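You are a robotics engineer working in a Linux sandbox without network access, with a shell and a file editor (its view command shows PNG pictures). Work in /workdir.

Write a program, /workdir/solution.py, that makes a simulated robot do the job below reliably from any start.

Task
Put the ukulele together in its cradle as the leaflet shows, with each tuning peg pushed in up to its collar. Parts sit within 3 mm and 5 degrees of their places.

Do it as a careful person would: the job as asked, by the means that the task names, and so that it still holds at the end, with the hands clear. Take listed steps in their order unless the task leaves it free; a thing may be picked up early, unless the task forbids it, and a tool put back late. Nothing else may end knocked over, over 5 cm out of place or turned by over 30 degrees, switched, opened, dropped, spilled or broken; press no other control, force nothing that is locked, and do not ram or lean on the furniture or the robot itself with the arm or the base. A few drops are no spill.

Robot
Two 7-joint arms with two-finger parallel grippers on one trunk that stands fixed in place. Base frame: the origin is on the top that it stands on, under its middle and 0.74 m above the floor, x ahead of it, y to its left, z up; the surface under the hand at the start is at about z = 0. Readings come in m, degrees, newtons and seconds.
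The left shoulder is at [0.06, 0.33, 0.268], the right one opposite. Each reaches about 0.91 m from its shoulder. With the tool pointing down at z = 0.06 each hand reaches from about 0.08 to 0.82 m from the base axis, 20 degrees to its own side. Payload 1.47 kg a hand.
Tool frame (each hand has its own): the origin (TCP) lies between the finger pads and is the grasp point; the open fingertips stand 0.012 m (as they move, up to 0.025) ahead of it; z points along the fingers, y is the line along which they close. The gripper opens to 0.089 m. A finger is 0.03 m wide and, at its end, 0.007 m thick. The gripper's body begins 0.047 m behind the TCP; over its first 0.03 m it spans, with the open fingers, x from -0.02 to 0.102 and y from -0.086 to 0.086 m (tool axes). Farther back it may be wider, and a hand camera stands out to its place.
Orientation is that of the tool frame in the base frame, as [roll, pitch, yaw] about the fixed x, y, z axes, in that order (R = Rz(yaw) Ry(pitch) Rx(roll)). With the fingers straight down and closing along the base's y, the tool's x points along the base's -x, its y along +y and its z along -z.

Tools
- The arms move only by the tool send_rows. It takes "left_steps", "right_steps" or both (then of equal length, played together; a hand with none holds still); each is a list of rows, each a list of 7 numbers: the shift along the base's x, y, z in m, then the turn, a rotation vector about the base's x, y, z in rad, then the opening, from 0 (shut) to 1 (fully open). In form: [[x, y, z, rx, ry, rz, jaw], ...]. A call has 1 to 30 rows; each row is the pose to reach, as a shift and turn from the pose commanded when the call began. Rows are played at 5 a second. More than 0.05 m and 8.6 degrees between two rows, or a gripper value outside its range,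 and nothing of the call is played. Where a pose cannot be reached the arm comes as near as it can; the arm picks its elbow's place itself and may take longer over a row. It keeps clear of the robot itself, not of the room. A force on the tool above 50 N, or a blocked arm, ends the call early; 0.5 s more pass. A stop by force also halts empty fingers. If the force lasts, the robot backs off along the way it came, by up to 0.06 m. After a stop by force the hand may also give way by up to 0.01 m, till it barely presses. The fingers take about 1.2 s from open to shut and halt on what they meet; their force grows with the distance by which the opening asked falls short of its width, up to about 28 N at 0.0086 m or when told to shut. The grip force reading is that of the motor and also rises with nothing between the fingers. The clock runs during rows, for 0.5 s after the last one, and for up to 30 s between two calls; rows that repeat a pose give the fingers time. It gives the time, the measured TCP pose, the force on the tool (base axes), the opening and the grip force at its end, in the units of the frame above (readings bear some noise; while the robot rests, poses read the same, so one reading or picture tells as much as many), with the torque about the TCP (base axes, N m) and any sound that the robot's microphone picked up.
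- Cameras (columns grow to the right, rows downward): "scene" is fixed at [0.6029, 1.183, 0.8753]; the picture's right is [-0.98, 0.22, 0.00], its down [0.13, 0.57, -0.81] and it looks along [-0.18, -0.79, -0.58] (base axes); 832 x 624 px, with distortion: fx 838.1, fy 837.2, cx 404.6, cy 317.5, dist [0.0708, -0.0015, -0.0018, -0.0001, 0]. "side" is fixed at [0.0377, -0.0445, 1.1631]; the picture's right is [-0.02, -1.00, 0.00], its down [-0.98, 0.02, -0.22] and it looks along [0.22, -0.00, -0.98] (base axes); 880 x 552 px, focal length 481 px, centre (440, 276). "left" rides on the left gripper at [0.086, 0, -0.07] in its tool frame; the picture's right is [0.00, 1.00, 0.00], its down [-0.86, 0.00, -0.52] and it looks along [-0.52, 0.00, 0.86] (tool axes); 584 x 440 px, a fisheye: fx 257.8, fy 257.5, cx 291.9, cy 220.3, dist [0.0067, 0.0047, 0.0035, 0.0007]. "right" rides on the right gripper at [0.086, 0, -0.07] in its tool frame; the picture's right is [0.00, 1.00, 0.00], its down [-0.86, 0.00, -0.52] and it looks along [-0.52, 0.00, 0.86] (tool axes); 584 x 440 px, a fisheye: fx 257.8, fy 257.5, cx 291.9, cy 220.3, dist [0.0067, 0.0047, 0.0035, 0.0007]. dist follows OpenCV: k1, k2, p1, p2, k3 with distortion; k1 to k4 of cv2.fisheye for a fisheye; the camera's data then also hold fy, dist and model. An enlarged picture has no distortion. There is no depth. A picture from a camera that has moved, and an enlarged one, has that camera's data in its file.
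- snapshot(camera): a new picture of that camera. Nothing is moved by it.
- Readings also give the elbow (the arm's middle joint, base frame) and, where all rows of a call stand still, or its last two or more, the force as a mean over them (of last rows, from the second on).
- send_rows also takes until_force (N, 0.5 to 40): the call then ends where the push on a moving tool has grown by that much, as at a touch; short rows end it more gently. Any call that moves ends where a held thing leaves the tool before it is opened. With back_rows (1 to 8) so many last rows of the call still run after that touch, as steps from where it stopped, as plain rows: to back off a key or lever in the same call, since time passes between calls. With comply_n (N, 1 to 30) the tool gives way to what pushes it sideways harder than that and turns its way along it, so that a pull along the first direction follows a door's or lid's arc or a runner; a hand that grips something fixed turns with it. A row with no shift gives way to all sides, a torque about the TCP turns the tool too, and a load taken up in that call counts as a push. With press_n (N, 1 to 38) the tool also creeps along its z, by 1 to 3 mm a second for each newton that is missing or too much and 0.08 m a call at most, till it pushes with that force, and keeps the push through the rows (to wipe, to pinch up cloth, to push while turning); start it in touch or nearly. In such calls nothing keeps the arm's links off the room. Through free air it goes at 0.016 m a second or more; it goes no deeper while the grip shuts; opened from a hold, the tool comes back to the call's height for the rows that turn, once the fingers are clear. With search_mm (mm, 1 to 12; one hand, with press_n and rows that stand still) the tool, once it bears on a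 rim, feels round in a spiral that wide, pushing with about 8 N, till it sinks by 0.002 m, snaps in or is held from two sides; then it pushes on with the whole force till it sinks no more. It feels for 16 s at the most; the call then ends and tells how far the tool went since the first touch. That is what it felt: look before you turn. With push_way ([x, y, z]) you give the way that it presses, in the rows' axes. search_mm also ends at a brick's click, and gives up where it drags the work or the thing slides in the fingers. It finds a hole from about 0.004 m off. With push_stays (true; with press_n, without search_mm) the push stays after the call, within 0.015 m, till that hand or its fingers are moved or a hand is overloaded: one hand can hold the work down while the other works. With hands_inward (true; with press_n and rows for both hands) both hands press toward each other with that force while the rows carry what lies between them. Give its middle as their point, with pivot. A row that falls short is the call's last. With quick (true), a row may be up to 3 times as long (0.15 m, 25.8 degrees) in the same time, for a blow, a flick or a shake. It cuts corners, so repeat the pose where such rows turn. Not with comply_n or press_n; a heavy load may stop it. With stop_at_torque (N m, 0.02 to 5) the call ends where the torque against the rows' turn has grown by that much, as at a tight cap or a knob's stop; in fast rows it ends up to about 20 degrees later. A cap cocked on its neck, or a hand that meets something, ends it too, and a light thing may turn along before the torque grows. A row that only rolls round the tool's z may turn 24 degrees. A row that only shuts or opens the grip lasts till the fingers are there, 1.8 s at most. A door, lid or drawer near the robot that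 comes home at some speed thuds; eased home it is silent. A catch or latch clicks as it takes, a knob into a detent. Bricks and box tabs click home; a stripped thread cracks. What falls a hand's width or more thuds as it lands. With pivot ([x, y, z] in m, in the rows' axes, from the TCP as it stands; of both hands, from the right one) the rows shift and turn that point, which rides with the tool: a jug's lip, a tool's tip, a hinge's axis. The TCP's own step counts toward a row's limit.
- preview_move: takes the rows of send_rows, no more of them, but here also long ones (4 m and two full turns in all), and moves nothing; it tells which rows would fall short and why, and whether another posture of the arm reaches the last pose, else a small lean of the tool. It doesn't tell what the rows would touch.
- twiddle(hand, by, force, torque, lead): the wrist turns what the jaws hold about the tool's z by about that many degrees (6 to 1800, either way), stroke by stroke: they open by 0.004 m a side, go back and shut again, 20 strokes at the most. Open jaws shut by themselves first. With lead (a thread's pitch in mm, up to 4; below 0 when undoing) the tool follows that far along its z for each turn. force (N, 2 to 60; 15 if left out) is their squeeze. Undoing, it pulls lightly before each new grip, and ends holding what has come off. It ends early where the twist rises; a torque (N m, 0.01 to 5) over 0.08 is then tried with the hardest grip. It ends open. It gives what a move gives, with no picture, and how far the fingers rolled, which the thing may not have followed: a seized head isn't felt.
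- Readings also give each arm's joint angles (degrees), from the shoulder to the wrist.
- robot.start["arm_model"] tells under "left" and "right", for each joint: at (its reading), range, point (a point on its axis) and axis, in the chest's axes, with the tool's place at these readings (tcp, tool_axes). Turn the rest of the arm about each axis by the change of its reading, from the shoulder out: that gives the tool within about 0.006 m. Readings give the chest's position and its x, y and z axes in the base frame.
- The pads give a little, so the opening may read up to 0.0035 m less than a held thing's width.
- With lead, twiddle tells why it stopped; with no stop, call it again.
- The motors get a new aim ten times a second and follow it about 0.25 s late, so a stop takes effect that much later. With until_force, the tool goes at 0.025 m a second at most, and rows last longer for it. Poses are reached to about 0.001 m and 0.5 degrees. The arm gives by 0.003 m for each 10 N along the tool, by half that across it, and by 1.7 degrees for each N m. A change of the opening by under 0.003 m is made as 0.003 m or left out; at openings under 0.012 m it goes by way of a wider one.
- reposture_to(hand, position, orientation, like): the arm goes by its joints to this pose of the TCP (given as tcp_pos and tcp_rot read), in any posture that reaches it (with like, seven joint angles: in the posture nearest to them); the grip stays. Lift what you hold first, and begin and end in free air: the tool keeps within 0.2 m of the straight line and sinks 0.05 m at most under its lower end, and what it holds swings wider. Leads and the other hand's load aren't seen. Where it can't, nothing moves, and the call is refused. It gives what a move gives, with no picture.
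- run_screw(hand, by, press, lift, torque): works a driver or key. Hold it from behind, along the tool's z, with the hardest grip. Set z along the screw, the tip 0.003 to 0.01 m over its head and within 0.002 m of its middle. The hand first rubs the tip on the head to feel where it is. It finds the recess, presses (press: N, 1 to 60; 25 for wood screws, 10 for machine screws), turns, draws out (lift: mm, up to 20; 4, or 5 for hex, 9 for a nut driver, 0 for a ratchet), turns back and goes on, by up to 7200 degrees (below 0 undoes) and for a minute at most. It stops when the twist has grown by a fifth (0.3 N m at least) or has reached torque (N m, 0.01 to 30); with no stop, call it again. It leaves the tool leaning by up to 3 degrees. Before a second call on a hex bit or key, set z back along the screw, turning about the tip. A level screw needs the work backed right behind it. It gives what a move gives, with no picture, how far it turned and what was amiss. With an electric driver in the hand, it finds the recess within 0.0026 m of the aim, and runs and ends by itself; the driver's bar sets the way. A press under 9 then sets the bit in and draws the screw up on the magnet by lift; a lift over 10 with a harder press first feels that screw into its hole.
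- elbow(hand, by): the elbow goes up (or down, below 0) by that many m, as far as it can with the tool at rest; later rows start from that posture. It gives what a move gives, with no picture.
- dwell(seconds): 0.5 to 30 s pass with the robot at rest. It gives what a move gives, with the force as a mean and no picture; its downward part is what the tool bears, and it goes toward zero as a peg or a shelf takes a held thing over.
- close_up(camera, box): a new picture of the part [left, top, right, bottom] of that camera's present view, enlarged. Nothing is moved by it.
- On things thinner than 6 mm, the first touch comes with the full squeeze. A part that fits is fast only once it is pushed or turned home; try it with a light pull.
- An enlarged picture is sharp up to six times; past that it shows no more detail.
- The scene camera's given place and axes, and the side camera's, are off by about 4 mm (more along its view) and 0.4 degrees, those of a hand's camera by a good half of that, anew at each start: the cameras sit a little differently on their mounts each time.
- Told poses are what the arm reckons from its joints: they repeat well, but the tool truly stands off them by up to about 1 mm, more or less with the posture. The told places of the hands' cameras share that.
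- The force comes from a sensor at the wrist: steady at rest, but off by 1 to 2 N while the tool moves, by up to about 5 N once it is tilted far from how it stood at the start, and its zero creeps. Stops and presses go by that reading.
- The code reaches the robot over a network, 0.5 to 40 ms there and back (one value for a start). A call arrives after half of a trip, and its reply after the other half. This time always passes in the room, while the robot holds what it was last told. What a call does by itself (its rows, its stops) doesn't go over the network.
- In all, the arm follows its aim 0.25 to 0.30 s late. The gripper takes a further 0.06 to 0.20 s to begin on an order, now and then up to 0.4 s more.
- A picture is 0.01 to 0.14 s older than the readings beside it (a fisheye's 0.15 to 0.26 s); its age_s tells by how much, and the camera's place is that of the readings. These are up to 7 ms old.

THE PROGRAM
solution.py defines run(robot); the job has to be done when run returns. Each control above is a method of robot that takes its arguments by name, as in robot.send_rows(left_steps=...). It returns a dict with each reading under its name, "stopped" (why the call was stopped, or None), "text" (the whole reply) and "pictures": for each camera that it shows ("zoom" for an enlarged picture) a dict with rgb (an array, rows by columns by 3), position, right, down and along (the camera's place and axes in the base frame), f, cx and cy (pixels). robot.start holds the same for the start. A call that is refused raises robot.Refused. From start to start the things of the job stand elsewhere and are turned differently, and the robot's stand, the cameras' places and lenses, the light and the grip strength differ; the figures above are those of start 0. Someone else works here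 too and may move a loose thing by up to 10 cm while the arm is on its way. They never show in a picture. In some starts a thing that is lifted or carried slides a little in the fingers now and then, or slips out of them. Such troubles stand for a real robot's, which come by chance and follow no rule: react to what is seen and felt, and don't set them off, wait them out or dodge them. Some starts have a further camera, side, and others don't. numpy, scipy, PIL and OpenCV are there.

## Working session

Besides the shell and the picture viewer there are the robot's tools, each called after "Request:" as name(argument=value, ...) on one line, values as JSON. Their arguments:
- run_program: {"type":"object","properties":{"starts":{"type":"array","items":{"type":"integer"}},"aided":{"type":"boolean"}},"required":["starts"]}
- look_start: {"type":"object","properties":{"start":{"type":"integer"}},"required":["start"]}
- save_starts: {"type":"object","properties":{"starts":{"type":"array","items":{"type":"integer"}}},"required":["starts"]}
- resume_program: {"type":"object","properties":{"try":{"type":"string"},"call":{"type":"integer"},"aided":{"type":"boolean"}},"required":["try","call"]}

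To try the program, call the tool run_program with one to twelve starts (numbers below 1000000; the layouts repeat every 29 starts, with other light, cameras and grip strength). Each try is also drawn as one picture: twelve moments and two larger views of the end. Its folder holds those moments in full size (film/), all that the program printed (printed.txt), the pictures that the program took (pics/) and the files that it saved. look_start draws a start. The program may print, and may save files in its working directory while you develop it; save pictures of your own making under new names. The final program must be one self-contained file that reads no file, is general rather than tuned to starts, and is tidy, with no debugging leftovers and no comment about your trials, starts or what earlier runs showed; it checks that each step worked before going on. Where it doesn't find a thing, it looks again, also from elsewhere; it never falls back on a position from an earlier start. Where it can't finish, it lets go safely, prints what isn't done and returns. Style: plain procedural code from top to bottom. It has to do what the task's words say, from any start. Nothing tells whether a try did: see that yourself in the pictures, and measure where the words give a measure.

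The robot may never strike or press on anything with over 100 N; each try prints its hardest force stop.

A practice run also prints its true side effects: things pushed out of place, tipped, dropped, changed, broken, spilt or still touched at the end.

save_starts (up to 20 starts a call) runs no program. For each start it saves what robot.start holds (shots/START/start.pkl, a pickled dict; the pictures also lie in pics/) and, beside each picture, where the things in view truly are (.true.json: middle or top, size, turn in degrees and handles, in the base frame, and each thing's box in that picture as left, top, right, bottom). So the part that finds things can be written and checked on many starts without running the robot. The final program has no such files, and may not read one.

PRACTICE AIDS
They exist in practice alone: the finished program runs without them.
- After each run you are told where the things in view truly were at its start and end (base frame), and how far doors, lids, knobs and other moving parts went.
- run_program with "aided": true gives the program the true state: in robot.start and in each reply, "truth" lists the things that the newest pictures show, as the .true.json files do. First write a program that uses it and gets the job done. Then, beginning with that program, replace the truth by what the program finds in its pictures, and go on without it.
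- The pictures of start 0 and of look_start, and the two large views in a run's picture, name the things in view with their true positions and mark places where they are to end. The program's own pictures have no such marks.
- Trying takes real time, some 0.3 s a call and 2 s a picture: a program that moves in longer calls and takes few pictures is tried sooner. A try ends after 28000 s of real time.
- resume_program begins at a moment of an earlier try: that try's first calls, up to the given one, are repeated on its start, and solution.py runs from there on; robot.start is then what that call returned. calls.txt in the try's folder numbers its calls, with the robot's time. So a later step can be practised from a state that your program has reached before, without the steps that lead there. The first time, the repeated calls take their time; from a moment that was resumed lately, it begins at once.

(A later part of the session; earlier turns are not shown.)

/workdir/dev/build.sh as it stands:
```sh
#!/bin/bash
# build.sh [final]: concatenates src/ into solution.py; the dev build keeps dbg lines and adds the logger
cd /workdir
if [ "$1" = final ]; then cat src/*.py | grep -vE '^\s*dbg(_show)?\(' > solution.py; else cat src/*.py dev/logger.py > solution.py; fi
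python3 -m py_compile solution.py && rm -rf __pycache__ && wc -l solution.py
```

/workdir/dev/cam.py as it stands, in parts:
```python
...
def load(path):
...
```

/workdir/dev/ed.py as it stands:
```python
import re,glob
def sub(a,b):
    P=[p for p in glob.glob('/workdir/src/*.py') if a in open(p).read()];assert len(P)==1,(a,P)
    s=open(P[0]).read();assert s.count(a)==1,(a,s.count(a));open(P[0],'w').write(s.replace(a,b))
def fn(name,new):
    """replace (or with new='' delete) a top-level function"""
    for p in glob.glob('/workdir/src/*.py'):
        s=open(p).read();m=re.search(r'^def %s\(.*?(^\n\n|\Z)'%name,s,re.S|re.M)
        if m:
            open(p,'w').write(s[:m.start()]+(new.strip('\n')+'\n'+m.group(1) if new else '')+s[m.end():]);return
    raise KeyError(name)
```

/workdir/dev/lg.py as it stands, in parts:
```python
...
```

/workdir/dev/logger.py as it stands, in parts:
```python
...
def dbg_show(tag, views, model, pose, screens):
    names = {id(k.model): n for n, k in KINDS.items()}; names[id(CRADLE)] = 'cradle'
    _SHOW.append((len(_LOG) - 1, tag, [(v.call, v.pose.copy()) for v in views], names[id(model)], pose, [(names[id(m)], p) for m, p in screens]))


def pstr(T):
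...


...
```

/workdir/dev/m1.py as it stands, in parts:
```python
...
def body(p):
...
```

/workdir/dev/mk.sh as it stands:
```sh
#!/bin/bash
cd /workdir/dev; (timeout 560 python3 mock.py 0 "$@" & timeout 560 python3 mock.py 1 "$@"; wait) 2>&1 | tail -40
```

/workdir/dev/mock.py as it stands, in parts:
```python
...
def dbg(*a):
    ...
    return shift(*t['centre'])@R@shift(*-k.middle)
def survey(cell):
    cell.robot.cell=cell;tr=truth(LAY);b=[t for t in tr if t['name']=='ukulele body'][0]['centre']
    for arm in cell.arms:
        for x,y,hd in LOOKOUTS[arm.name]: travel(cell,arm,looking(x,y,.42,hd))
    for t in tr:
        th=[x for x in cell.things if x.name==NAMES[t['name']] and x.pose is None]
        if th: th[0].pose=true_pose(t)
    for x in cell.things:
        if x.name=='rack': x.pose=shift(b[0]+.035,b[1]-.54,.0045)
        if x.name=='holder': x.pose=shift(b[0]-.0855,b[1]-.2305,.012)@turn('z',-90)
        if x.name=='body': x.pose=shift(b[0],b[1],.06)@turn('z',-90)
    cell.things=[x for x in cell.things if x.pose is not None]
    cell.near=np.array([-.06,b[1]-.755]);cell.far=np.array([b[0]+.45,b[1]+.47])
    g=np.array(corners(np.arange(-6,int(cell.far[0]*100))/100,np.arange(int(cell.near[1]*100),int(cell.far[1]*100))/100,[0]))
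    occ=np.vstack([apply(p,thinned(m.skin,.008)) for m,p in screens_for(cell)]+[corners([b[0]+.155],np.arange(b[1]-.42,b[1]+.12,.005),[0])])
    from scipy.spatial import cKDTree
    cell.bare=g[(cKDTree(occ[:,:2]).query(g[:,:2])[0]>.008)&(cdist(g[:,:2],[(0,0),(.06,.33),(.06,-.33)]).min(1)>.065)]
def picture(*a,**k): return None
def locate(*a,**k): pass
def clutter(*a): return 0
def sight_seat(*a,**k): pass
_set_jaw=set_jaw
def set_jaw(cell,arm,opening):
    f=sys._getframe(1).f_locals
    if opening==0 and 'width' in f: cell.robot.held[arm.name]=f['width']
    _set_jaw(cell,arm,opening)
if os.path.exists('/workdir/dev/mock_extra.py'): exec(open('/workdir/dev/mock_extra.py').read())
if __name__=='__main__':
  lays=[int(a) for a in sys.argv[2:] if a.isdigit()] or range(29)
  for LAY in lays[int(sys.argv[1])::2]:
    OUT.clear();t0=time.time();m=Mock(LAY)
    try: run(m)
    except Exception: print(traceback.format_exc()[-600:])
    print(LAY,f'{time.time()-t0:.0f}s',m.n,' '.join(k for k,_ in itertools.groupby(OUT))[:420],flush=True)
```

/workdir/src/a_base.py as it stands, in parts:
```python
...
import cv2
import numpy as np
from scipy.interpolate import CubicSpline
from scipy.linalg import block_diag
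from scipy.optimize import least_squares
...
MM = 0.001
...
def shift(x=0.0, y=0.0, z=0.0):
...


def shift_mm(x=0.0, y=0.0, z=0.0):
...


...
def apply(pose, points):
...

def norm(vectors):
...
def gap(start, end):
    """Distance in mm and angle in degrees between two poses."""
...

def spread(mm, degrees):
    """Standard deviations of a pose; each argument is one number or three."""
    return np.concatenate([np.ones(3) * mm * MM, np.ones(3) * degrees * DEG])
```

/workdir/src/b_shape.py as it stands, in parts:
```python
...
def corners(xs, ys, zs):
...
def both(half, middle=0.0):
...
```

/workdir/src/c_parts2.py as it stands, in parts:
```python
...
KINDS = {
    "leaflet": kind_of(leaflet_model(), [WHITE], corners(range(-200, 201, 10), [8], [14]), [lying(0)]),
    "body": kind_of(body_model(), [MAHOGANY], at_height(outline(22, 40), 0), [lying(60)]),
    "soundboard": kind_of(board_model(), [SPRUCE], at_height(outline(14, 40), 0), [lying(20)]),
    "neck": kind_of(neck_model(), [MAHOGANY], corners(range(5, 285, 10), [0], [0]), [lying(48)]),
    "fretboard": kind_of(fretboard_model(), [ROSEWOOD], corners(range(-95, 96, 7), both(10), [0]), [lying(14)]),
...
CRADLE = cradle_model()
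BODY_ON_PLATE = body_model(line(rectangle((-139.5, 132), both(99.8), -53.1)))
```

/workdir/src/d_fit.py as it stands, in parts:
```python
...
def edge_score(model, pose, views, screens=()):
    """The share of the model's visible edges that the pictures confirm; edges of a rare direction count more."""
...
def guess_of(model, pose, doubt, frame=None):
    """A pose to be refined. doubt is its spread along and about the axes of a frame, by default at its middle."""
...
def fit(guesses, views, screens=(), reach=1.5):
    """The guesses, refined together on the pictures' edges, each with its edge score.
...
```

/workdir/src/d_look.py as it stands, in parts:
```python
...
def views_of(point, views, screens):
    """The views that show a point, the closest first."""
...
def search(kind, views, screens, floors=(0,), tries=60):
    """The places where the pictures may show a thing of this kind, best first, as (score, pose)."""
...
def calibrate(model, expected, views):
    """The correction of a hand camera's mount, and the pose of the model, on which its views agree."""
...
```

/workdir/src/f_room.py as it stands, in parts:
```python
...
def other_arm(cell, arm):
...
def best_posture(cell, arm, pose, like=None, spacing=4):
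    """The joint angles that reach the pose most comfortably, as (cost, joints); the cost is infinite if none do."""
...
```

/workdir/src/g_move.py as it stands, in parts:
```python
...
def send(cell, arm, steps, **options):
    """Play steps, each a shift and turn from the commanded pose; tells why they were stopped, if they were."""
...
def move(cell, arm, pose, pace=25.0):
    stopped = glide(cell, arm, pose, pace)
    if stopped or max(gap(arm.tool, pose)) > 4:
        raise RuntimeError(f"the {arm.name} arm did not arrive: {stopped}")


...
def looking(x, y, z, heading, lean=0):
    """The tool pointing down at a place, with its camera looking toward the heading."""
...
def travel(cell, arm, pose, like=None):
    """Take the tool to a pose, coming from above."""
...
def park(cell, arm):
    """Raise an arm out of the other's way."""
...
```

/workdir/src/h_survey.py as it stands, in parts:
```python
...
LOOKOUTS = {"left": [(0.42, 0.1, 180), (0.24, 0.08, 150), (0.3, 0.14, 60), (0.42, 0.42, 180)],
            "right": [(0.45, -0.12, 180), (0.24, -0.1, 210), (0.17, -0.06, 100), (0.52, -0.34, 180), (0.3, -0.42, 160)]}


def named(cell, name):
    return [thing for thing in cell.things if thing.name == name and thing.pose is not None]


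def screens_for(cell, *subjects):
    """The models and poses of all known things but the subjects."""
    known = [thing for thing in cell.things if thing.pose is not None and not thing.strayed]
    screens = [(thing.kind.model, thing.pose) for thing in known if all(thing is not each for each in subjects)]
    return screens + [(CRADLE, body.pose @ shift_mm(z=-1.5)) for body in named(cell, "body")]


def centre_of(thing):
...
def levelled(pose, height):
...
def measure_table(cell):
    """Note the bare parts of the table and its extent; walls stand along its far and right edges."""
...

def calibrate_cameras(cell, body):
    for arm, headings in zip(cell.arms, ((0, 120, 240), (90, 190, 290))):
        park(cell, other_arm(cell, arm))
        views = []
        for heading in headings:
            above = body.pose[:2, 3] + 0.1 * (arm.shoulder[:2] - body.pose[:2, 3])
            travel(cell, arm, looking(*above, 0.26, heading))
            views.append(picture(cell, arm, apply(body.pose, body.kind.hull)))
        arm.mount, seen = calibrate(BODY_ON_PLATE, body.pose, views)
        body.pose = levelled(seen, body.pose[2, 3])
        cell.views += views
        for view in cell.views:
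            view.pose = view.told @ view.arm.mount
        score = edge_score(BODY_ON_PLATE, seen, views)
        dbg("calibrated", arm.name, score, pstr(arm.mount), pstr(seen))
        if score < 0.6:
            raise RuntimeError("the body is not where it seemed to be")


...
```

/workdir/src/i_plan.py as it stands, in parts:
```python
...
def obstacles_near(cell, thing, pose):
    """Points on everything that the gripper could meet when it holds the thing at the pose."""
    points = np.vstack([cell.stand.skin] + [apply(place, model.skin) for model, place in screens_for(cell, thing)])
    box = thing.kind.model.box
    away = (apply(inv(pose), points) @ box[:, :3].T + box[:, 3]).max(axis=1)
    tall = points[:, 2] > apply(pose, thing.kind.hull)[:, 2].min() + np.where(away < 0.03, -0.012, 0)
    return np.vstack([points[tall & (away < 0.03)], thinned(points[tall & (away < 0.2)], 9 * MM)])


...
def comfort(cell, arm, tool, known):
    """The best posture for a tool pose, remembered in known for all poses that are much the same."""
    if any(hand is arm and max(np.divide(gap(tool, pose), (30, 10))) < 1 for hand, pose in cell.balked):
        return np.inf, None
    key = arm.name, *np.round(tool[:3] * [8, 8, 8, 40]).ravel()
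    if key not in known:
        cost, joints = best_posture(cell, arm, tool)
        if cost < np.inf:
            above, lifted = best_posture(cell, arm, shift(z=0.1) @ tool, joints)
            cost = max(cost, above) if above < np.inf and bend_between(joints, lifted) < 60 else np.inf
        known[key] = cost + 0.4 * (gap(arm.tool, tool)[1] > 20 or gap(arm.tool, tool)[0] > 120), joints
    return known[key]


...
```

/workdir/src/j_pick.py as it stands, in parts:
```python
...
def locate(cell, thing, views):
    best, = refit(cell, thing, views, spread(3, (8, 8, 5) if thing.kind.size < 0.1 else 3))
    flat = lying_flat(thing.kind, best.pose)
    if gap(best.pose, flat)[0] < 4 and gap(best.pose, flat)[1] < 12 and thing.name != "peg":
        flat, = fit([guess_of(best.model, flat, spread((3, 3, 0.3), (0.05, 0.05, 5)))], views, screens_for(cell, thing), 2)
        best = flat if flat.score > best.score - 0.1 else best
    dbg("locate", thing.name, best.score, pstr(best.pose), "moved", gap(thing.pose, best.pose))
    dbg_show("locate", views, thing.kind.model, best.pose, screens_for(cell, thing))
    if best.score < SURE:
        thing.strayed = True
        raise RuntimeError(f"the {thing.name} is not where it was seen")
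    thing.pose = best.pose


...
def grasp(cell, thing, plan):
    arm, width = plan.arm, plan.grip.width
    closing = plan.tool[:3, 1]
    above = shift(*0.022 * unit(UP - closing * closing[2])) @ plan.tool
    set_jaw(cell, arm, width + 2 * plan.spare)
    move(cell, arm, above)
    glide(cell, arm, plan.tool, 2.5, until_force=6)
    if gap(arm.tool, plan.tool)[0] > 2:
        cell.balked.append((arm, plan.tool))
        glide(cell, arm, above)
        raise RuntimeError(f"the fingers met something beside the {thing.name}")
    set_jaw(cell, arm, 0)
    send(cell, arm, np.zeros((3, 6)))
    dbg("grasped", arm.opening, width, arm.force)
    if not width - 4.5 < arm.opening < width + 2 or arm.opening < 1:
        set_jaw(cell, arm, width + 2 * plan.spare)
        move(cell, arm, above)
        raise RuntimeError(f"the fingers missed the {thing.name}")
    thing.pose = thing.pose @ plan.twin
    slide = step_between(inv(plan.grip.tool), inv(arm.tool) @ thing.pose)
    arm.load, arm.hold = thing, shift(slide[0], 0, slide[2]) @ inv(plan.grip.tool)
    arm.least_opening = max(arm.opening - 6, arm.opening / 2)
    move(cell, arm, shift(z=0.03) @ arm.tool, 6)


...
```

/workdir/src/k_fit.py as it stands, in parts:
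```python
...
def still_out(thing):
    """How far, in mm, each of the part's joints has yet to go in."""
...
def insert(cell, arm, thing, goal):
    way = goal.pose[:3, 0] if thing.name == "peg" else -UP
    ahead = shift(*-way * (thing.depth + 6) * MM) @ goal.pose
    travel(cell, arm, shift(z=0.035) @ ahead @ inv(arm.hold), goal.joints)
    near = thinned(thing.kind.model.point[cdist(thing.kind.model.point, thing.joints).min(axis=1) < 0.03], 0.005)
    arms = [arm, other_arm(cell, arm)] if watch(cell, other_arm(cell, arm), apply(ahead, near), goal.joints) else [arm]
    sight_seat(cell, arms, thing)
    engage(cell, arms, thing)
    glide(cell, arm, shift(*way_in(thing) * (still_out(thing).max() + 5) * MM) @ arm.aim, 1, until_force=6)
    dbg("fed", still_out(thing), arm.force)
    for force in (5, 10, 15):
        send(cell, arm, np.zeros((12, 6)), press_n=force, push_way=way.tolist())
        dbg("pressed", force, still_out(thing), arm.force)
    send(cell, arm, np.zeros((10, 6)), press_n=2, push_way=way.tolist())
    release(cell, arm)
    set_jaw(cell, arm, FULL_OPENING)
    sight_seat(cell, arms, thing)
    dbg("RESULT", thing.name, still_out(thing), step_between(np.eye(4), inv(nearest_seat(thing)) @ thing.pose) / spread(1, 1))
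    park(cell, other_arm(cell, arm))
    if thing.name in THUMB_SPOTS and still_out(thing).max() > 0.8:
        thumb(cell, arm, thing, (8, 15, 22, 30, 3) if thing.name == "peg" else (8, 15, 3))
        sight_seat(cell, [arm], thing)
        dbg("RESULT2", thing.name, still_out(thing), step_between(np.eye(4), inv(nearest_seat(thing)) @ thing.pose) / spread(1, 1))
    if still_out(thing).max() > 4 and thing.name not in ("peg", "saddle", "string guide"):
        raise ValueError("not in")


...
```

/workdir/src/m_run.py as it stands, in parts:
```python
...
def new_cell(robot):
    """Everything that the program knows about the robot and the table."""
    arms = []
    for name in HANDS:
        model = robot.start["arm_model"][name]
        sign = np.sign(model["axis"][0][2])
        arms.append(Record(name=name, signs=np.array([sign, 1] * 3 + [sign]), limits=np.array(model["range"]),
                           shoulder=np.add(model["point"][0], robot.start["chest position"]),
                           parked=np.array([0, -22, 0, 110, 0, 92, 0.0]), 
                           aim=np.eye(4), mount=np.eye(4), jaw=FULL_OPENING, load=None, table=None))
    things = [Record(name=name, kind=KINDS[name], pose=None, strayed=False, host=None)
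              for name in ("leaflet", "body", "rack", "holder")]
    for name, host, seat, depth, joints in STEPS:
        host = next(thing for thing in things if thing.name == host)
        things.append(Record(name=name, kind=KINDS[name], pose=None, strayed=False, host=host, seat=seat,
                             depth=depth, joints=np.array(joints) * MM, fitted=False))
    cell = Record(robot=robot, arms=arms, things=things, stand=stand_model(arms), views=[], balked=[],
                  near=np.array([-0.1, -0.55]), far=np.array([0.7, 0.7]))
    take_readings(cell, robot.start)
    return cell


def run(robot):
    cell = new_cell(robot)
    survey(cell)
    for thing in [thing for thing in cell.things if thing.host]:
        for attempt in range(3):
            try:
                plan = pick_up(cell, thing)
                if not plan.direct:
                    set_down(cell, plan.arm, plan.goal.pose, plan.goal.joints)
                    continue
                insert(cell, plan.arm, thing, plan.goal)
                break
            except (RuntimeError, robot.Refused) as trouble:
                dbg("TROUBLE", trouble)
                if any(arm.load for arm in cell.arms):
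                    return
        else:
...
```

```bash
cd /workdir/dev && python3 - <<'EOF'
import pickle,numpy as np
for c,tag,vs,name,pose,scr in pickle.load(open('/workdir/runs/016_start43/show.pkl','rb')):
    if tag=='host': print(c,name,np.linalg.det(pose[:3,:3])-1)
EOF
cd ../runs; for s in 43 39 46; do grep -E "found|table" 016_start$s/dbg.txt | cut -c1-200; done; sed -n '/\[64\] plan/,/\[123\]/p' 016_start39/dbg.txt | grep -v plan | cut -c1-220; cd ../dev; python3 lg.py 16 39 64 77; python3 lg.py 16 39 93 98 -f;  python3 lg.py 16 39 108 114 -f
```

```text
88 body 9.992007221626409e-15
91 body 3.808064974464287e-13
95 body 1.4094281297616362e-11
105 body 5.214850773427315e-10
132 body 1.929496917796314e-08
137 body 7.139141353640355e-07
143 body 2.6415162438730988e-05
149 body 0.0009778258621895297
155 body 0.036823673684802216
167 body 2.8113732280189225
[36] table [-0.06 -0.57] [0.77 0.65]
[36] found leaflet [(0.8, [650.0, -17.0, 130.0]), (0.53, [789.0, -59.0, 129.0])]
[36] found body [(0.49, [318.0, 178.0, 29.0]), (0.32, [333.0, 168.0, 39.0])]
[64] found soundboard [(0.76, [326.0, 538.0, 16.0]), (0.29, [368.0, 548.0, 23.0])]
[64] found neck [(0.71, [474.0, -97.0, 32.0]), (0.11, [317.0, 142.0, 26.0])]
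[64] found fretboard [(0.73, [479.0, 208.0, 17.0]), (0.33, [482.0, 172.0, 12.0])]
[64] found rack [(0.41, [355.0, -360.0, 14.0]), (0.1, [361.0, -342.0, 19.0])]
[64] found holder [(0.85, [234.0, -49.0, 9.0]), (0.36, [123.0, -108.0, 5.0])]
[64] found rosette [(0.76, [196.0, -286.0, 7.0]), (0.23, [-191.0, 163.0, 9.0])]
[64] found bridge [(0.75, [393.0, -186.0, 6.0]), (0.29, [-170.0, 168.0, 4.0])]
[64] found brace [(0.79, [129.0, -103.0, 8.0]), (0.59, [439.0, 466.0, 9.0])]
[64] found peg [(0.55, [597.0, 168.0, 13.0]), (0.37, [592.0, 105.0, 14.0]), (0.31, [386.0, -371.0, 13.0]), (0.3, [571.0, -98.0, 8.0]), (0.3, [-36.0, 312.0, 13.0])]
[64] found saddle [(0.74, [205.0, 102.0, 12.0]), (0.41, [-33.0, 333.0, 10.0])]
[64] found string guide [(0.58, [160.0, 19.0, 8.0]), (0.26, [283.0, 415.0, 1.0])]
[36] table [-0.06 -0.52] [0.77 0.7]
[36] found leaflet [(0.92, [651.0, 72.0, 140.0]), (0.67, [652.0, -12.0, 138.0])]
[36] found body [(0.69, [319.0, 231.0, 33.0]), (0.27, [338.0, 202.0, 32.0])]
[64] found soundboard [(0.66, [284.0, 542.0, 18.0]), (0.31, [364.0, 511.0, 17.0])]
[64] found neck [(0.68, [383.0, 60.0, 22.0]), (0.1, [344.0, 193.0, 30.0])]
[64] found fretboard [(0.75, [479.0, 259.0, 18.0]), (0.35, [482.0, 228.0, 14.0])]
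[64] found rack [(0.46, [355.0, -311.0, 13.0]), (0.21, [383.0, -310.0, 12.0])]
[64] found holder [(0.73, [235.0, -1.0, 4.0]), (0.41, [476.0, -123.0, 6.0])]
[64] found rosette [(0.83, [567.0, -309.0, 4.0]), (0.19, [289.0, 151.0, 6.0])]
[64] found bridge [(0.8, [113.0, -168.0, 4.0]), (0.34, [-218.0, 196.0, 5.0])]
[64] found brace [(0.76, [173.0, -419.0, 10.0]), (0.47, [478.0, -43.0, 4.0])]
[64] found peg [(0.37, [323.0, -296.0, 13.0]), (0.3, [579.0, 6.0, 10.0]), (0.27, [394.0, -283.0, 21.0]), (0.25, [388.0, -339.0, 10.0]), (0.25, [112.0, 331.0, 11.0])]
[64] found saddle [(0.81, [263.0, -129.0, 9.0]), (0.44, [-25.0, 325.0, 15.0])]
[64] found string guide [(0.69, [179.0, 215.0, 8.0]), (0.31, [58.0, -29.0, 11.0])]
[36] table [-0.06 -0.62] [0.77 0.6]
[36] found leaflet [(0.92, [643.0, -68.0, 133.0]), (0.61, [645.0, -91.0, 132.0])]
[36] found body [(0.63, [318.0, 127.0, 28.0]), (0.22, [345.0, 102.0, 31.0])]
[64] found soundboard [(0.83, [337.0, 438.0, 20.0]), (0.29, [338.0, 418.0, 26.0])]
[64] found neck [(0.68, [473.0, -148.0, 31.0]), (0.15, [467.0, -48.0, 29.0])]
[64] found fretboard [(0.76, [480.0, 158.0, 17.0]), (0.39, [480.0, 127.0, 17.0])]
[64] found rack [(0.43, [355.0, -410.0, 16.0]), (0.0, [290.0, -85.0, 8.0])]
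[64] found holder [(0.79, [233.0, -100.0, 5.0]), (0.33, [231.0, -245.0, 7.0])]
[64] found rosette [(0.69, [535.0, -488.0, 6.0]), (0.18, [291.0, 53.0, 7.0])]
[64] found bridge [(0.67, [91.0, -172.0, 5.0]), (0.36, [-178.0, 172.0, 4.0])]
[64] found brace [(0.78, [233.0, -250.0, 8.0]), (0.45, [439.0, 419.0, 10.0])]
[64] found peg [(0.33, [391.0, -421.0, 11.0]), (0.29, [583.0, -251.0, 20.0]), (0.29, [11.0, 281.0, 15.0]), (0.28, [55.0, 285.0, 15.0]), (0.2, [86.0, 356.0, 16.0])]
[64] found saddle [(0.65, [363.0, -323.0, 11.0]), (0.39, [103.0, 362.0, 5.0])]
[64] found string guide [(0.61, [134.0, 27.0, 8.0]), (0.32, [-8.0, -33.0, 15.0])]
[73] SAYS left hand out of reach, approached as far as the arm can: row 1 (row 1: the arm would meet the other arm; short by 0.018 m and 0.0 degrees)
[73] TROUBLE the left arm did not arrive: None
[77] SAYS left hand out of reach, approached as far as the arm can: row 1 (row 1: the arm would meet the other arm; short by 0.017 m and 0.0 degrees)
[77] TROUBLE the left arm did not arrive: None
[81] SAYS left hand out of reach, approached as far as the arm can: row 1 (row 1: the arm would meet the other arm; short by 0.016 m and 0.0 degrees)
[81] TROUBLE the left arm did not arrive: None
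[92] locate neck 0.78 [518.87 56.45 43.39][0.31 1.44 178.32] moved [1.22 1.75]
[97] grasped 38.4 38.32 [0.0 0.3 0.4]
[98] SAYS stopped in row 5 (right hand): the held thing left the tool
[98] TROUBLE the neck slipped out of the fingers
[107] locate neck 0.47 [516.72 52.05 65.36][-0.55 6.17 177.5] moved [6.94 4.94]
[112] grasped 0.0 38.32 [0.2 0.2 2.6]
[114] TROUBLE the fingers missed the neck
[123] locate neck 0.76 [519.03 53.74 43.48][0.17 1.48 178.02] moved [22.06 4.77]
65 repo r like[0 -22 0 110 0 92 0]  p[415.5 -329.3 401.8] q[-0 -22 0 110 0 92 -0] 
67 send l n3[0.0 0.0 0.0]  p[414.7 329.9 402.0] q[0 -22 -0 110 -0 92 0] 
68 repo l like[20 -22 39 110 -39 92 0]  p[355.1 84.9 460.2] q[20 -22 39 110 -38 91 -0] 
69 repo l like[42 56 53 75 -39 56 162]  p[200.8 -354.8 126.6] q[44 54 51 75 -36 55 160] 
71 send l n3[-0.2 -0.0 0.3]  p[200.0 -354.6 127.3] q[44 54 51 75 -36 55 160] 
73 send l n5[-22.1 -51.6 0.0]  p[200.1 -356.1 127.6] q[44 54 51 75 -36 55 160] 
74 send l n3[0.0 0.0 0.0]  p[200.0 -356.0 127.7] q[44 54 51 75 -36 55 160] 
75 send l n3[1.0 1.7 -0.1]  p[200.8 -354.0 127.4] q[44 54 51 75 -36 55 160] 
77 send l n5[-22.4 -51.8 -0.0]  p[200.2 -356.5 127.4] q[44 55 50 74 -36 55 160] 
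93 send r n3[0.0 0.0 0.0]  p[388.0 61.8 114.4] r[177.9 -1.4 -1.3] F[0.0 0.2 -0.1] M[-0.03 0.01 0.01] o47.5 
94 send r n4[0.5 -1.5 -34.2]  p[388.7 60.7 79.8] r[179.6 -1.3 -1.6] F[-0.1 0.5 0.0] M[-0.07 0.00 0.00] o47.5 
95 send r n11[-0.0 -0.2 -22.0] {'until_force': 6} p[388.7 60.6 57.3] r[179.6 -1.3 -1.6] F[0.0 0.4 0.2] M[-0.07 0.00 0.00] o47.5 
96 send r n3[0.0 0.0 0.0]  p[388.6 60.5 57.4] r[179.6 -1.3 -1.6] F[0.1 0.4 0.2] M[-0.07 0.00 0.00] o38.4 
97 send r n3[0.0 0.0 0.0]  p[388.6 60.5 57.4] r[179.6 -1.3 -1.6] F[0.0 0.3 0.4] M[-0.07 0.00 0.01] o38.4 
98 send r n7[0.0 0.0 29.8]  p[389.1 60.2 83.8] r[179.6 -1.4 -1.6] F[0.0 0.1 -0.4] M[-0.02 0.01 0.00] o24.0 stopped in row 5 (right hand): the held thing left
108 send r n3[0.0 0.0 0.0]  p[388.3 60.3 140.0] r[179.5 -1.2 -1.5] F[0.2 0.2 0.1] M[-0.04 0.02 0.01] o47.3 
109 send r n4[-2.6 -3.0 -48.7]  p[385.9 57.2 91.3] r[-179.3 -6.1 -2.7] F[0.0 0.2 0.1] M[-0.03 0.01 0.00] o47.3 
110 send r n11[-0.0 0.3 -22.1] {'until_force': 6} p[385.7 57.2 68.6] r[-179.4 -6.1 -2.7] F[0.3 0.2 0.1] M[-0.04 0.05 0.00] o47.3 
111 send r n3[0.0 0.0 0.0]  p[386.1 57.9 69.8] r[-179.3 -6.1 -2.7] F[-0.1 0.2 2.6] M[-0.03 0.03 0.00] o0.0 
112 send r n3[0.0 0.0 0.0]  p[386.1 57.9 69.8] r[-179.3 -6.1 -2.7] F[0.2 0.2 2.6] M[-0.03 0.07 0.00] o0.0 
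113 send r n3[0.0 0.0 0.0]  p[385.4 57.6 68.5] r[-179.4 -6.1 -2.6] F[0.0 0.2 -0.3] M[-0.03 0.00 0.00] o47.3 
114 send r n3[-0.1 -0.3 22.0]  p[385.5 57.4 90.8] r[-179.4 -6.1 -2.6] F[-0.2 0.1 0.0] M[-0.01 -0.02 0.00] o47.3 
```

```bash
cd /workdir/dev && python3 - <<'EOF'
from ed import *
fn('inv','')
sub("import numpy as np\n","import numpy as np\nfrom numpy.linalg import inv\n")
fn('calibrate_cameras','''
def sweep(cell):
    """Take fresh views of the whole table."""
    cell.views = []
    for arm in cell.arms:
        park(cell, other_arm(cell, arm))
        for x, y, heading in LOOKOUTS[arm.name]:
            travel(cell, arm, looking(x, y, 0.42, heading))
            cell.views.append(picture(cell, arm))


def circle_over(cell, arms, points):
    """Views of the points from three sides, taken by whichever of the arms gets there best."""
    tours = []
    for arm in arms:
        stops = []
        for side in (60, 180, 300):
            options = []
            for veer, x, y in itertools.product((0, -25, 25), *[(0, -0.05, 0.05, -0.14, 0.14)] * 2):
                pose = looking(*points.mean(axis=0)[:2] + (x, y), 0.26, side + veer)
                options.append((best_posture(cell, arm, pose)[0] + abs(veer) / 50 + 20 * np.hypot(x, y), pose))
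            stops.append(cheapest(options))
        tours.append((sum(cost for cost, _ in stops), arm, stops))
    _, arm, stops = cheapest(tours)
    park(cell, other_arm(cell, arm))
    for _, pose in stops:
        travel(cell, arm, pose)
        cell.views.append(picture(cell, arm, points))
    return cell.views[-len(stops):]


def calibrate_cameras(cell, body):
    for arm in cell.arms[::-1]:
        views = circle_over(cell, [arm], apply(body.pose, body.kind.hull))
        arm.mount, seen = calibrate(BODY_ON_PLATE, body.pose, views)
        body.pose = levelled(seen, body.pose[2, 3])
        for view in cell.views:
            view.pose = view.told @ view.arm.mount
        score = edge_score(BODY_ON_PLATE, seen, views)
        dbg("calibrated", arm.name, score, pstr(arm.mount), pstr(seen))
        if score < 0.6:
            raise RuntimeError("the body is not where it seemed to be")


def find(cell, things, views, floors=(0,)):
    """Give each of some like things one of the places where the views show such a thing."""
    name, kind, screens = things[0].name, things[0].kind, screens_for(cell, *things)
    found = []
    for score, pose in search(kind, views, screens, floors, tries=12 if kind.size > 0.13 else 60):
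        middle = apply(pose, kind.middle)
        misses = sum(other == name and norm(place - middle) < 0.015 for other, place in cell.misses)
        if np.all((cell.near < middle[:2]) & (middle[:2] < cell.far)):
            found.append((score - 0.12 * misses, pose))
    found.sort(key=lambda entry: -entry[0])
    dbg("found", name, [(round(float(score), 2), (apply(pose, kind.middle) / MM).round().tolist()) for score, pose in found[:len(things) + 1]])
    for thing, (score, pose) in zip(things, found):
        if score > 0.3:
            thing.pose, thing.strayed = pose if thing.host else levelled(pose, kind.lies[0][2, 3]), False
            guess = guess_of(kind.model, thing.pose, spread(2, 3) if thing.host else spread((3, 3, 0.2), (0.1, 0.1, 2)))
            thing.pose = fit([guess], views_of(centre_of(thing), views, ())[:5] or views, screens, 3)[0].pose
''')
fn('survey','''
def survey(cell):
    """Look over the whole table, calibrate the hand cameras on the body, and note where everything lies."""
    sweep(cell)
    measure_table(cell)
    dbg("table", cell.near, cell.far)
    for name in KINDS:
        things, views = [thing for thing in cell.things if thing.name == name], cell.views
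        for rack in named(cell, "rack") if name == "peg" else ():
            views = circle_over(cell, cell.arms, apply(rack.pose, rack.kind.hull * 1.3))
        find(cell, things, views)
        if name == "body":
            calibrate_cameras(cell, *things)


def find_again(cell, thing):
    """Look for a thing near where it was last, then all over the table; it may also lie on the ukulele."""
    if thing.pose is not None:
        around = centre_of(thing) * [1, 1, 0] + corners(both(0.12), both(0.12), [0])
        find(cell, [thing], circle_over(cell, cell.arms, around), FLOORS)
    if thing.strayed:
        sweep(cell)
        find(cell, [thing], cell.views, FLOORS)
    if thing.strayed:
        raise RuntimeError(f"the {thing.name} is nowhere to be seen")


def miss(cell, thing, message):
    """Note that a thing is not where it was thought to be, and give up the present attempt."""
    thing.strayed = True
    cell.misses.append((thing.name, centre_of(thing)))
    raise RuntimeError(message)
''')
sub('(0.3, -0.42, 160)]}\n','(0.3, -0.42, 160)]}\nFLOORS = (0, 9, 63)\n')
sub('''def spread(mm''','''def cheapest(options):
    return min(options, key=lambda option: option[0])


def spread(mm''')
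sub('''        thing.strayed = True
        raise RuntimeError(f"the {thing.name} is not where it was seen")''','''        miss(cell, thing, f"the {thing.name} is not where it was seen")''')
sub("return [thing for thing in cell.things if thing.name == name and thing.pose is not None]","return [thing for thing in cell.things if thing.name == name and not thing.strayed]")
fn('screens_for','''
def screens_for(cell, *subjects):
    """The models and poses of all known things but the subjects."""
    screens = [(thing.kind.model, thing.pose) for thing in cell.things
               if not thing.strayed and all(thing is not each for each in subjects)]
    return screens + [(cell.stand, np.eye(4))] + [(CRADLE, body.pose @ shift_mm(z=-1.5)) for body in named(cell, "body")]
''')
sub("np.vstack([cell.stand.skin] + [apply(place, model.skin) for model, place in screens_for(cell, thing)])","np.vstack([apply(place, model.skin) for model, place in screens_for(cell, thing)])")
sub("pose=None, strayed=False, host=None","pose=None, strayed=True, host=None")
sub("pose=None, strayed=False, host=host","pose=None, strayed=True, host=host")
sub("views=[], balked=[],","views=[], balked=[], misses=[],")
sub("max(np.divide(gap(tool, pose), (30, 10))) < 1 for hand, pose in cell.balked","np.all(np.less(gap(tool, pose), extent)) for hand, pose, extent in cell.balked")
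sub("cell.balked.append((arm, plan.tool))","cell.balked.append((arm, plan.tool, (12, 10)))")
sub('''    if stopped or max(gap(arm.tool, pose)) > 4:
''','''    if stopped or max(gap(arm.tool, pose)) > 4:
        cell.balked.append((arm, shift(z=-0.04) @ pose, (100, 35)))
''')
sub('''        for attempt in range(3):
            try:
''','''        for attempt in range(4):
            try:
                if thing.strayed:
                    find_again(cell, thing)
''')
sub('''    for force in (5, 10, 15):
        send(cell, arm, np.zeros((12, 6)), press_n=force, push_way=way.tolist())
        dbg("pressed", force, still_out(thing), arm.force)
    send(cell, arm, np.zeros((10, 6)), press_n=2, push_way=way.tolist())
''','''    for force in (5, 10, 15, 2) if thing.name not in ("brace", "soundboard", "rosette") else ():
        send(cell, arm, np.zeros((12, 6)), press_n=force, push_way=way.tolist())
        dbg("pressed", force, still_out(thing), arm.force)
''')
s=open('logger.py').read()
s=s.replace("[(names[id(m)], p) for m, p in screens]","[(names[id(m)], p) for m, p in screens if id(m) in names]");open('logger.py','w').write(s)
s=open('mock.py').read()
s=s.replace("    cell.things=[x for x in cell.things if x.pose is not None]\n","    cell.things=[x for x in cell.things if x.pose is not None]\n    for x in cell.things: x.strayed=False\n")
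s=s.replace("""    for arm in cell.arms:
        for x,y,hd in LOOKOUTS[arm.name]: travel(cell,arm,looking(x,y,.42,hd))
""","    sweep(cell)\n")
s=s.replace("def picture(*a,**k)","    for a in cell.arms[::-1]: circle_over(cell,[a],apply(named(cell,'body')[0].pose,KINDS['body'].hull))\n    circle_over(cell,cell.arms,apply(named(cell,'rack')[0].pose,KINDS['rack'].hull))\ndef picture(*a,**k)")
open('mock.py','w').write(s)
EOF
./mk.sh 14 17 && ./build.sh
```

```text
17 55s 461 bra:l4 nec:l3 nec:l2 sou:l4 sou:l3 ros:r3 bri:r7 sad:r6 str:l7 fre:l3 peg:r6 peg:r5 peg:r4 peg:r*F6 peg:r*F5 peg:r4 peg:r3
14 66s 453 bra:l5 nec:l3 nec:l2 sou:l4 ros:l6 bri:r8 bri:r7 sad:r6 str:l5 fre:l4 peg:l3 peg:l2 peg:r5 peg:r4 peg:r5 peg:r8
1708 solution.py
```

Request:
run_program(starts=[43,39,46])

```text
start 43: the program ran to its end; ended at 623 s after 301 calls; force stops 0; side effects: none; picture: runs/017_start43/film.png
truly, at the start (base frame, m): spruce brace middle [0.13, -0.103, 0.008], turned -40.0 degrees; ukulele neck middle [0.475, -0.097, 0.03], turned -90.0 degrees; spruce soundboard middle [0.327, 0.538, 0.017], turned 139.0 degrees; rosette ring middle [0.195, -0.287, 0.006], turned 117.0 degrees; ukulele bridge middle [0.394, -0.187, 0.005], turned -169.0 degrees; fretboard middle [0.48, 0.209, 0.017], turned -90.0 degrees; white saddle middle [0.206, 0.102, 0.012], turned -69.0 degrees; black string guide middle [0.16, 0.019, 0.008], turned 58.0 degrees; tuning peg middle [0.314, -0.332, 0.02], turned -90.0 degrees; tuning peg middle [0.394, -0.332, 0.02], turned -90.0 degrees; tuning peg middle [0.314, -0.388, 0.02], turned -90.0 degrees; tuning peg middle [0.386, -0.372, 0.011], turned -91.0 degrees; leaflet middle [0.65, -0.016, 0.133], turned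 -94.0 degrees; ukulele body middle [0.32, 0.18, 0.034], turned -90.0 degrees
truly, at the end (base frame, m): spruce brace middle [0.321, 0.2, 0.052], turned -90.0 degrees; ukulele neck middle [0.32, -0.077, 0.044], turned -90.0 degrees; spruce soundboard middle [0.321, 0.179, 0.062], turned -90.0 degrees; rosette ring middle [0.403, -0.212, 0.012], turned -37.0 degrees; ukulele bridge middle [0.384, -0.189, 0.005], turned -172.0 degrees; fretboard middle [0.48, 0.209, 0.017], turned -90.0 degrees; white saddle middle [0.206, 0.102, 0.012], turned -69.0 degrees; black string guide middle [0.16, 0.019, 0.008], turned 58.0 degrees; tuning peg middle [0.314, -0.332, 0.02], turned -90.0 degrees; tuning peg middle [0.394, -0.332, 0.02], turned -90.0 degrees; tuning peg middle [0.314, -0.388, 0.02], turned -90.0 degrees; tuning peg middle [0.386, -0.372, 0.011], turned -91.0 degrees; leaflet middle [0.65, -0.016, 0.133], turned -94.0 degrees; ukulele body middle [0.321, 0.18, 0.034], turned -90.0 degrees

start 39: the program ran to its end; ended at 1293 s after 717 calls; force stops 0; side effects: uk peg0 is still touched; picture: runs/017_start39/film.png
truly, at the start (base frame, m): spruce brace middle [0.171, -0.418, 0.008], turned 156.0 degrees; ukulele neck middle [0.383, 0.059, 0.021], turned 178.0 degrees; spruce soundboard middle [0.284, 0.544, 0.02], turned 144.0 degrees; rosette ring middle [0.568, -0.309, 0.006], turned 136.0 degrees; ukulele bridge middle [0.113, -0.167, 0.005], turned -146.0 degrees; fretboard middle [0.48, 0.259, 0.017], turned -90.0 degrees; white saddle middle [0.263, -0.128, 0.008], turned -131.0 degrees; black string guide middle [0.179, 0.215, 0.008], turned -124.0 degrees; tuning peg middle [0.322, -0.295, 0.011], turned -82.0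 degrees; tuning peg middle [0.394, -0.282, 0.02], turned -90.0 degrees; tuning peg middle [0.314, -0.338, 0.02], turned -90.0 degrees; tuning peg middle [0.394, -0.338, 0.02], turned -90.0 degrees; ukulele body middle [0.32, 0.23, 0.034], turned -90.0 degrees; leaflet middle [0.653, 0.075, 0.133], turned -90.0 degrees
truly, at the end (base frame, m): spruce brace middle [0.171, -0.418, 0.008], turned 156.0 degrees; ukulele neck middle [0.308, -0.027, 0.05], turned -94.0 degrees; spruce soundboard middle [0.323, 0.23, 0.068], turned -93.0 degrees; rosette ring middle [0.325, 0.169, 0.075], turned -161.0 degrees; ukulele bridge middle [0.326, 0.282, 0.073], turned -93.0 degrees; fretboard middle [0.316, 0.038, 0.076], turned -97.0 degrees; white saddle middle [0.326, 0.282, 0.08], turned 87.0 degrees; black string guide middle [0.296, -0.066, 0.071], turned -93.0 degrees; tuning peg middle [0.332, -0.294, 0.09], turned -81.0 degrees; tuning peg middle [0.349, -0.153, 0.051], turned 90.0 degrees; tuning peg middle [0.337, -0.108, 0.052], turned 90.0 degrees; tuning peg middle [0.255, -0.102, 0.056], turned -99.0 degrees; ukulele body middle [0.322, 0.23, 0.04], turned -93.0 degrees

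start 46: the program ran to its end; ended at 887 s after 519 calls; force stops 0; side effects: uk peg2 is still touched; picture: runs/017_start46/film.png
truly, at the start (base frame, m): spruce brace middle [0.234, -0.249, 0.008], turned -150.0 degrees; ukulele neck middle [0.475, -0.147, 0.03], turned -90.0 degrees; spruce soundboard middle [0.338, 0.438, 0.021], turned -72.0 degrees; rosette ring middle [0.536, -0.488, 0.006], turned -89.0 degrees; ukulele bridge middle [0.092, -0.172, 0.005], turned -9.0 degrees; fretboard middle [0.48, 0.159, 0.017], turned -90.0 degrees; white saddle middle [0.364, -0.324, 0.008], turned -47.0 degrees; black string guide middle [0.135, 0.027, 0.008], turned 156.0 degrees; tuning peg middle [0.314, -0.382, 0.02], turned -90.0 degrees; tuning peg middle [0.394, -0.382, 0.02], turned -90.0 degrees; tuning peg middle [0.314, -0.438, 0.02], turned -90.0 degrees; tuning peg middle [0.392, -0.421, 0.011], turned -96.0 degrees; ukulele body middle [0.32, 0.13, 0.034], turned -90.0 degrees; leaflet middle [0.644, -0.065, 0.133], turned -86.0 degrees
truly, at the end (base frame, m): spruce brace middle [0.321, 0.151, 0.052], turned -90.0 degrees; ukulele neck middle [0.322, -0.126, 0.044], turned -89.0 degrees; spruce soundboard middle [0.321, 0.131, 0.062], turned -90.0 degrees; rosette ring middle [0.321, 0.086, 0.061], turned 179.0 degrees; ukulele bridge middle [0.32, 0.183, 0.068], turned -90.0 degrees; fretboard middle [0.321, -0.06, 0.066], turned -89.0 degrees; white saddle middle [0.321, 0.183, 0.074], turned -90.0 degrees; black string guide middle [0.323, -0.165, 0.065], turned 91.0 degrees; tuning peg middle [0.314, -0.382, 0.02], turned -90.0 degrees; tuning peg middle [0.394, -0.382, 0.02], turned -90.0 degrees; tuning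 peg middle [0.27, -0.206, 0.048], turned -90.0 degrees; tuning peg middle [0.392, -0.421, 0.011], turned -96.0 degrees; ukulele body middle [0.321, 0.131, 0.034], turned -90.0 degrees; leaflet middle [0.644, -0.065, 0.133], turned -86.0 degrees
```

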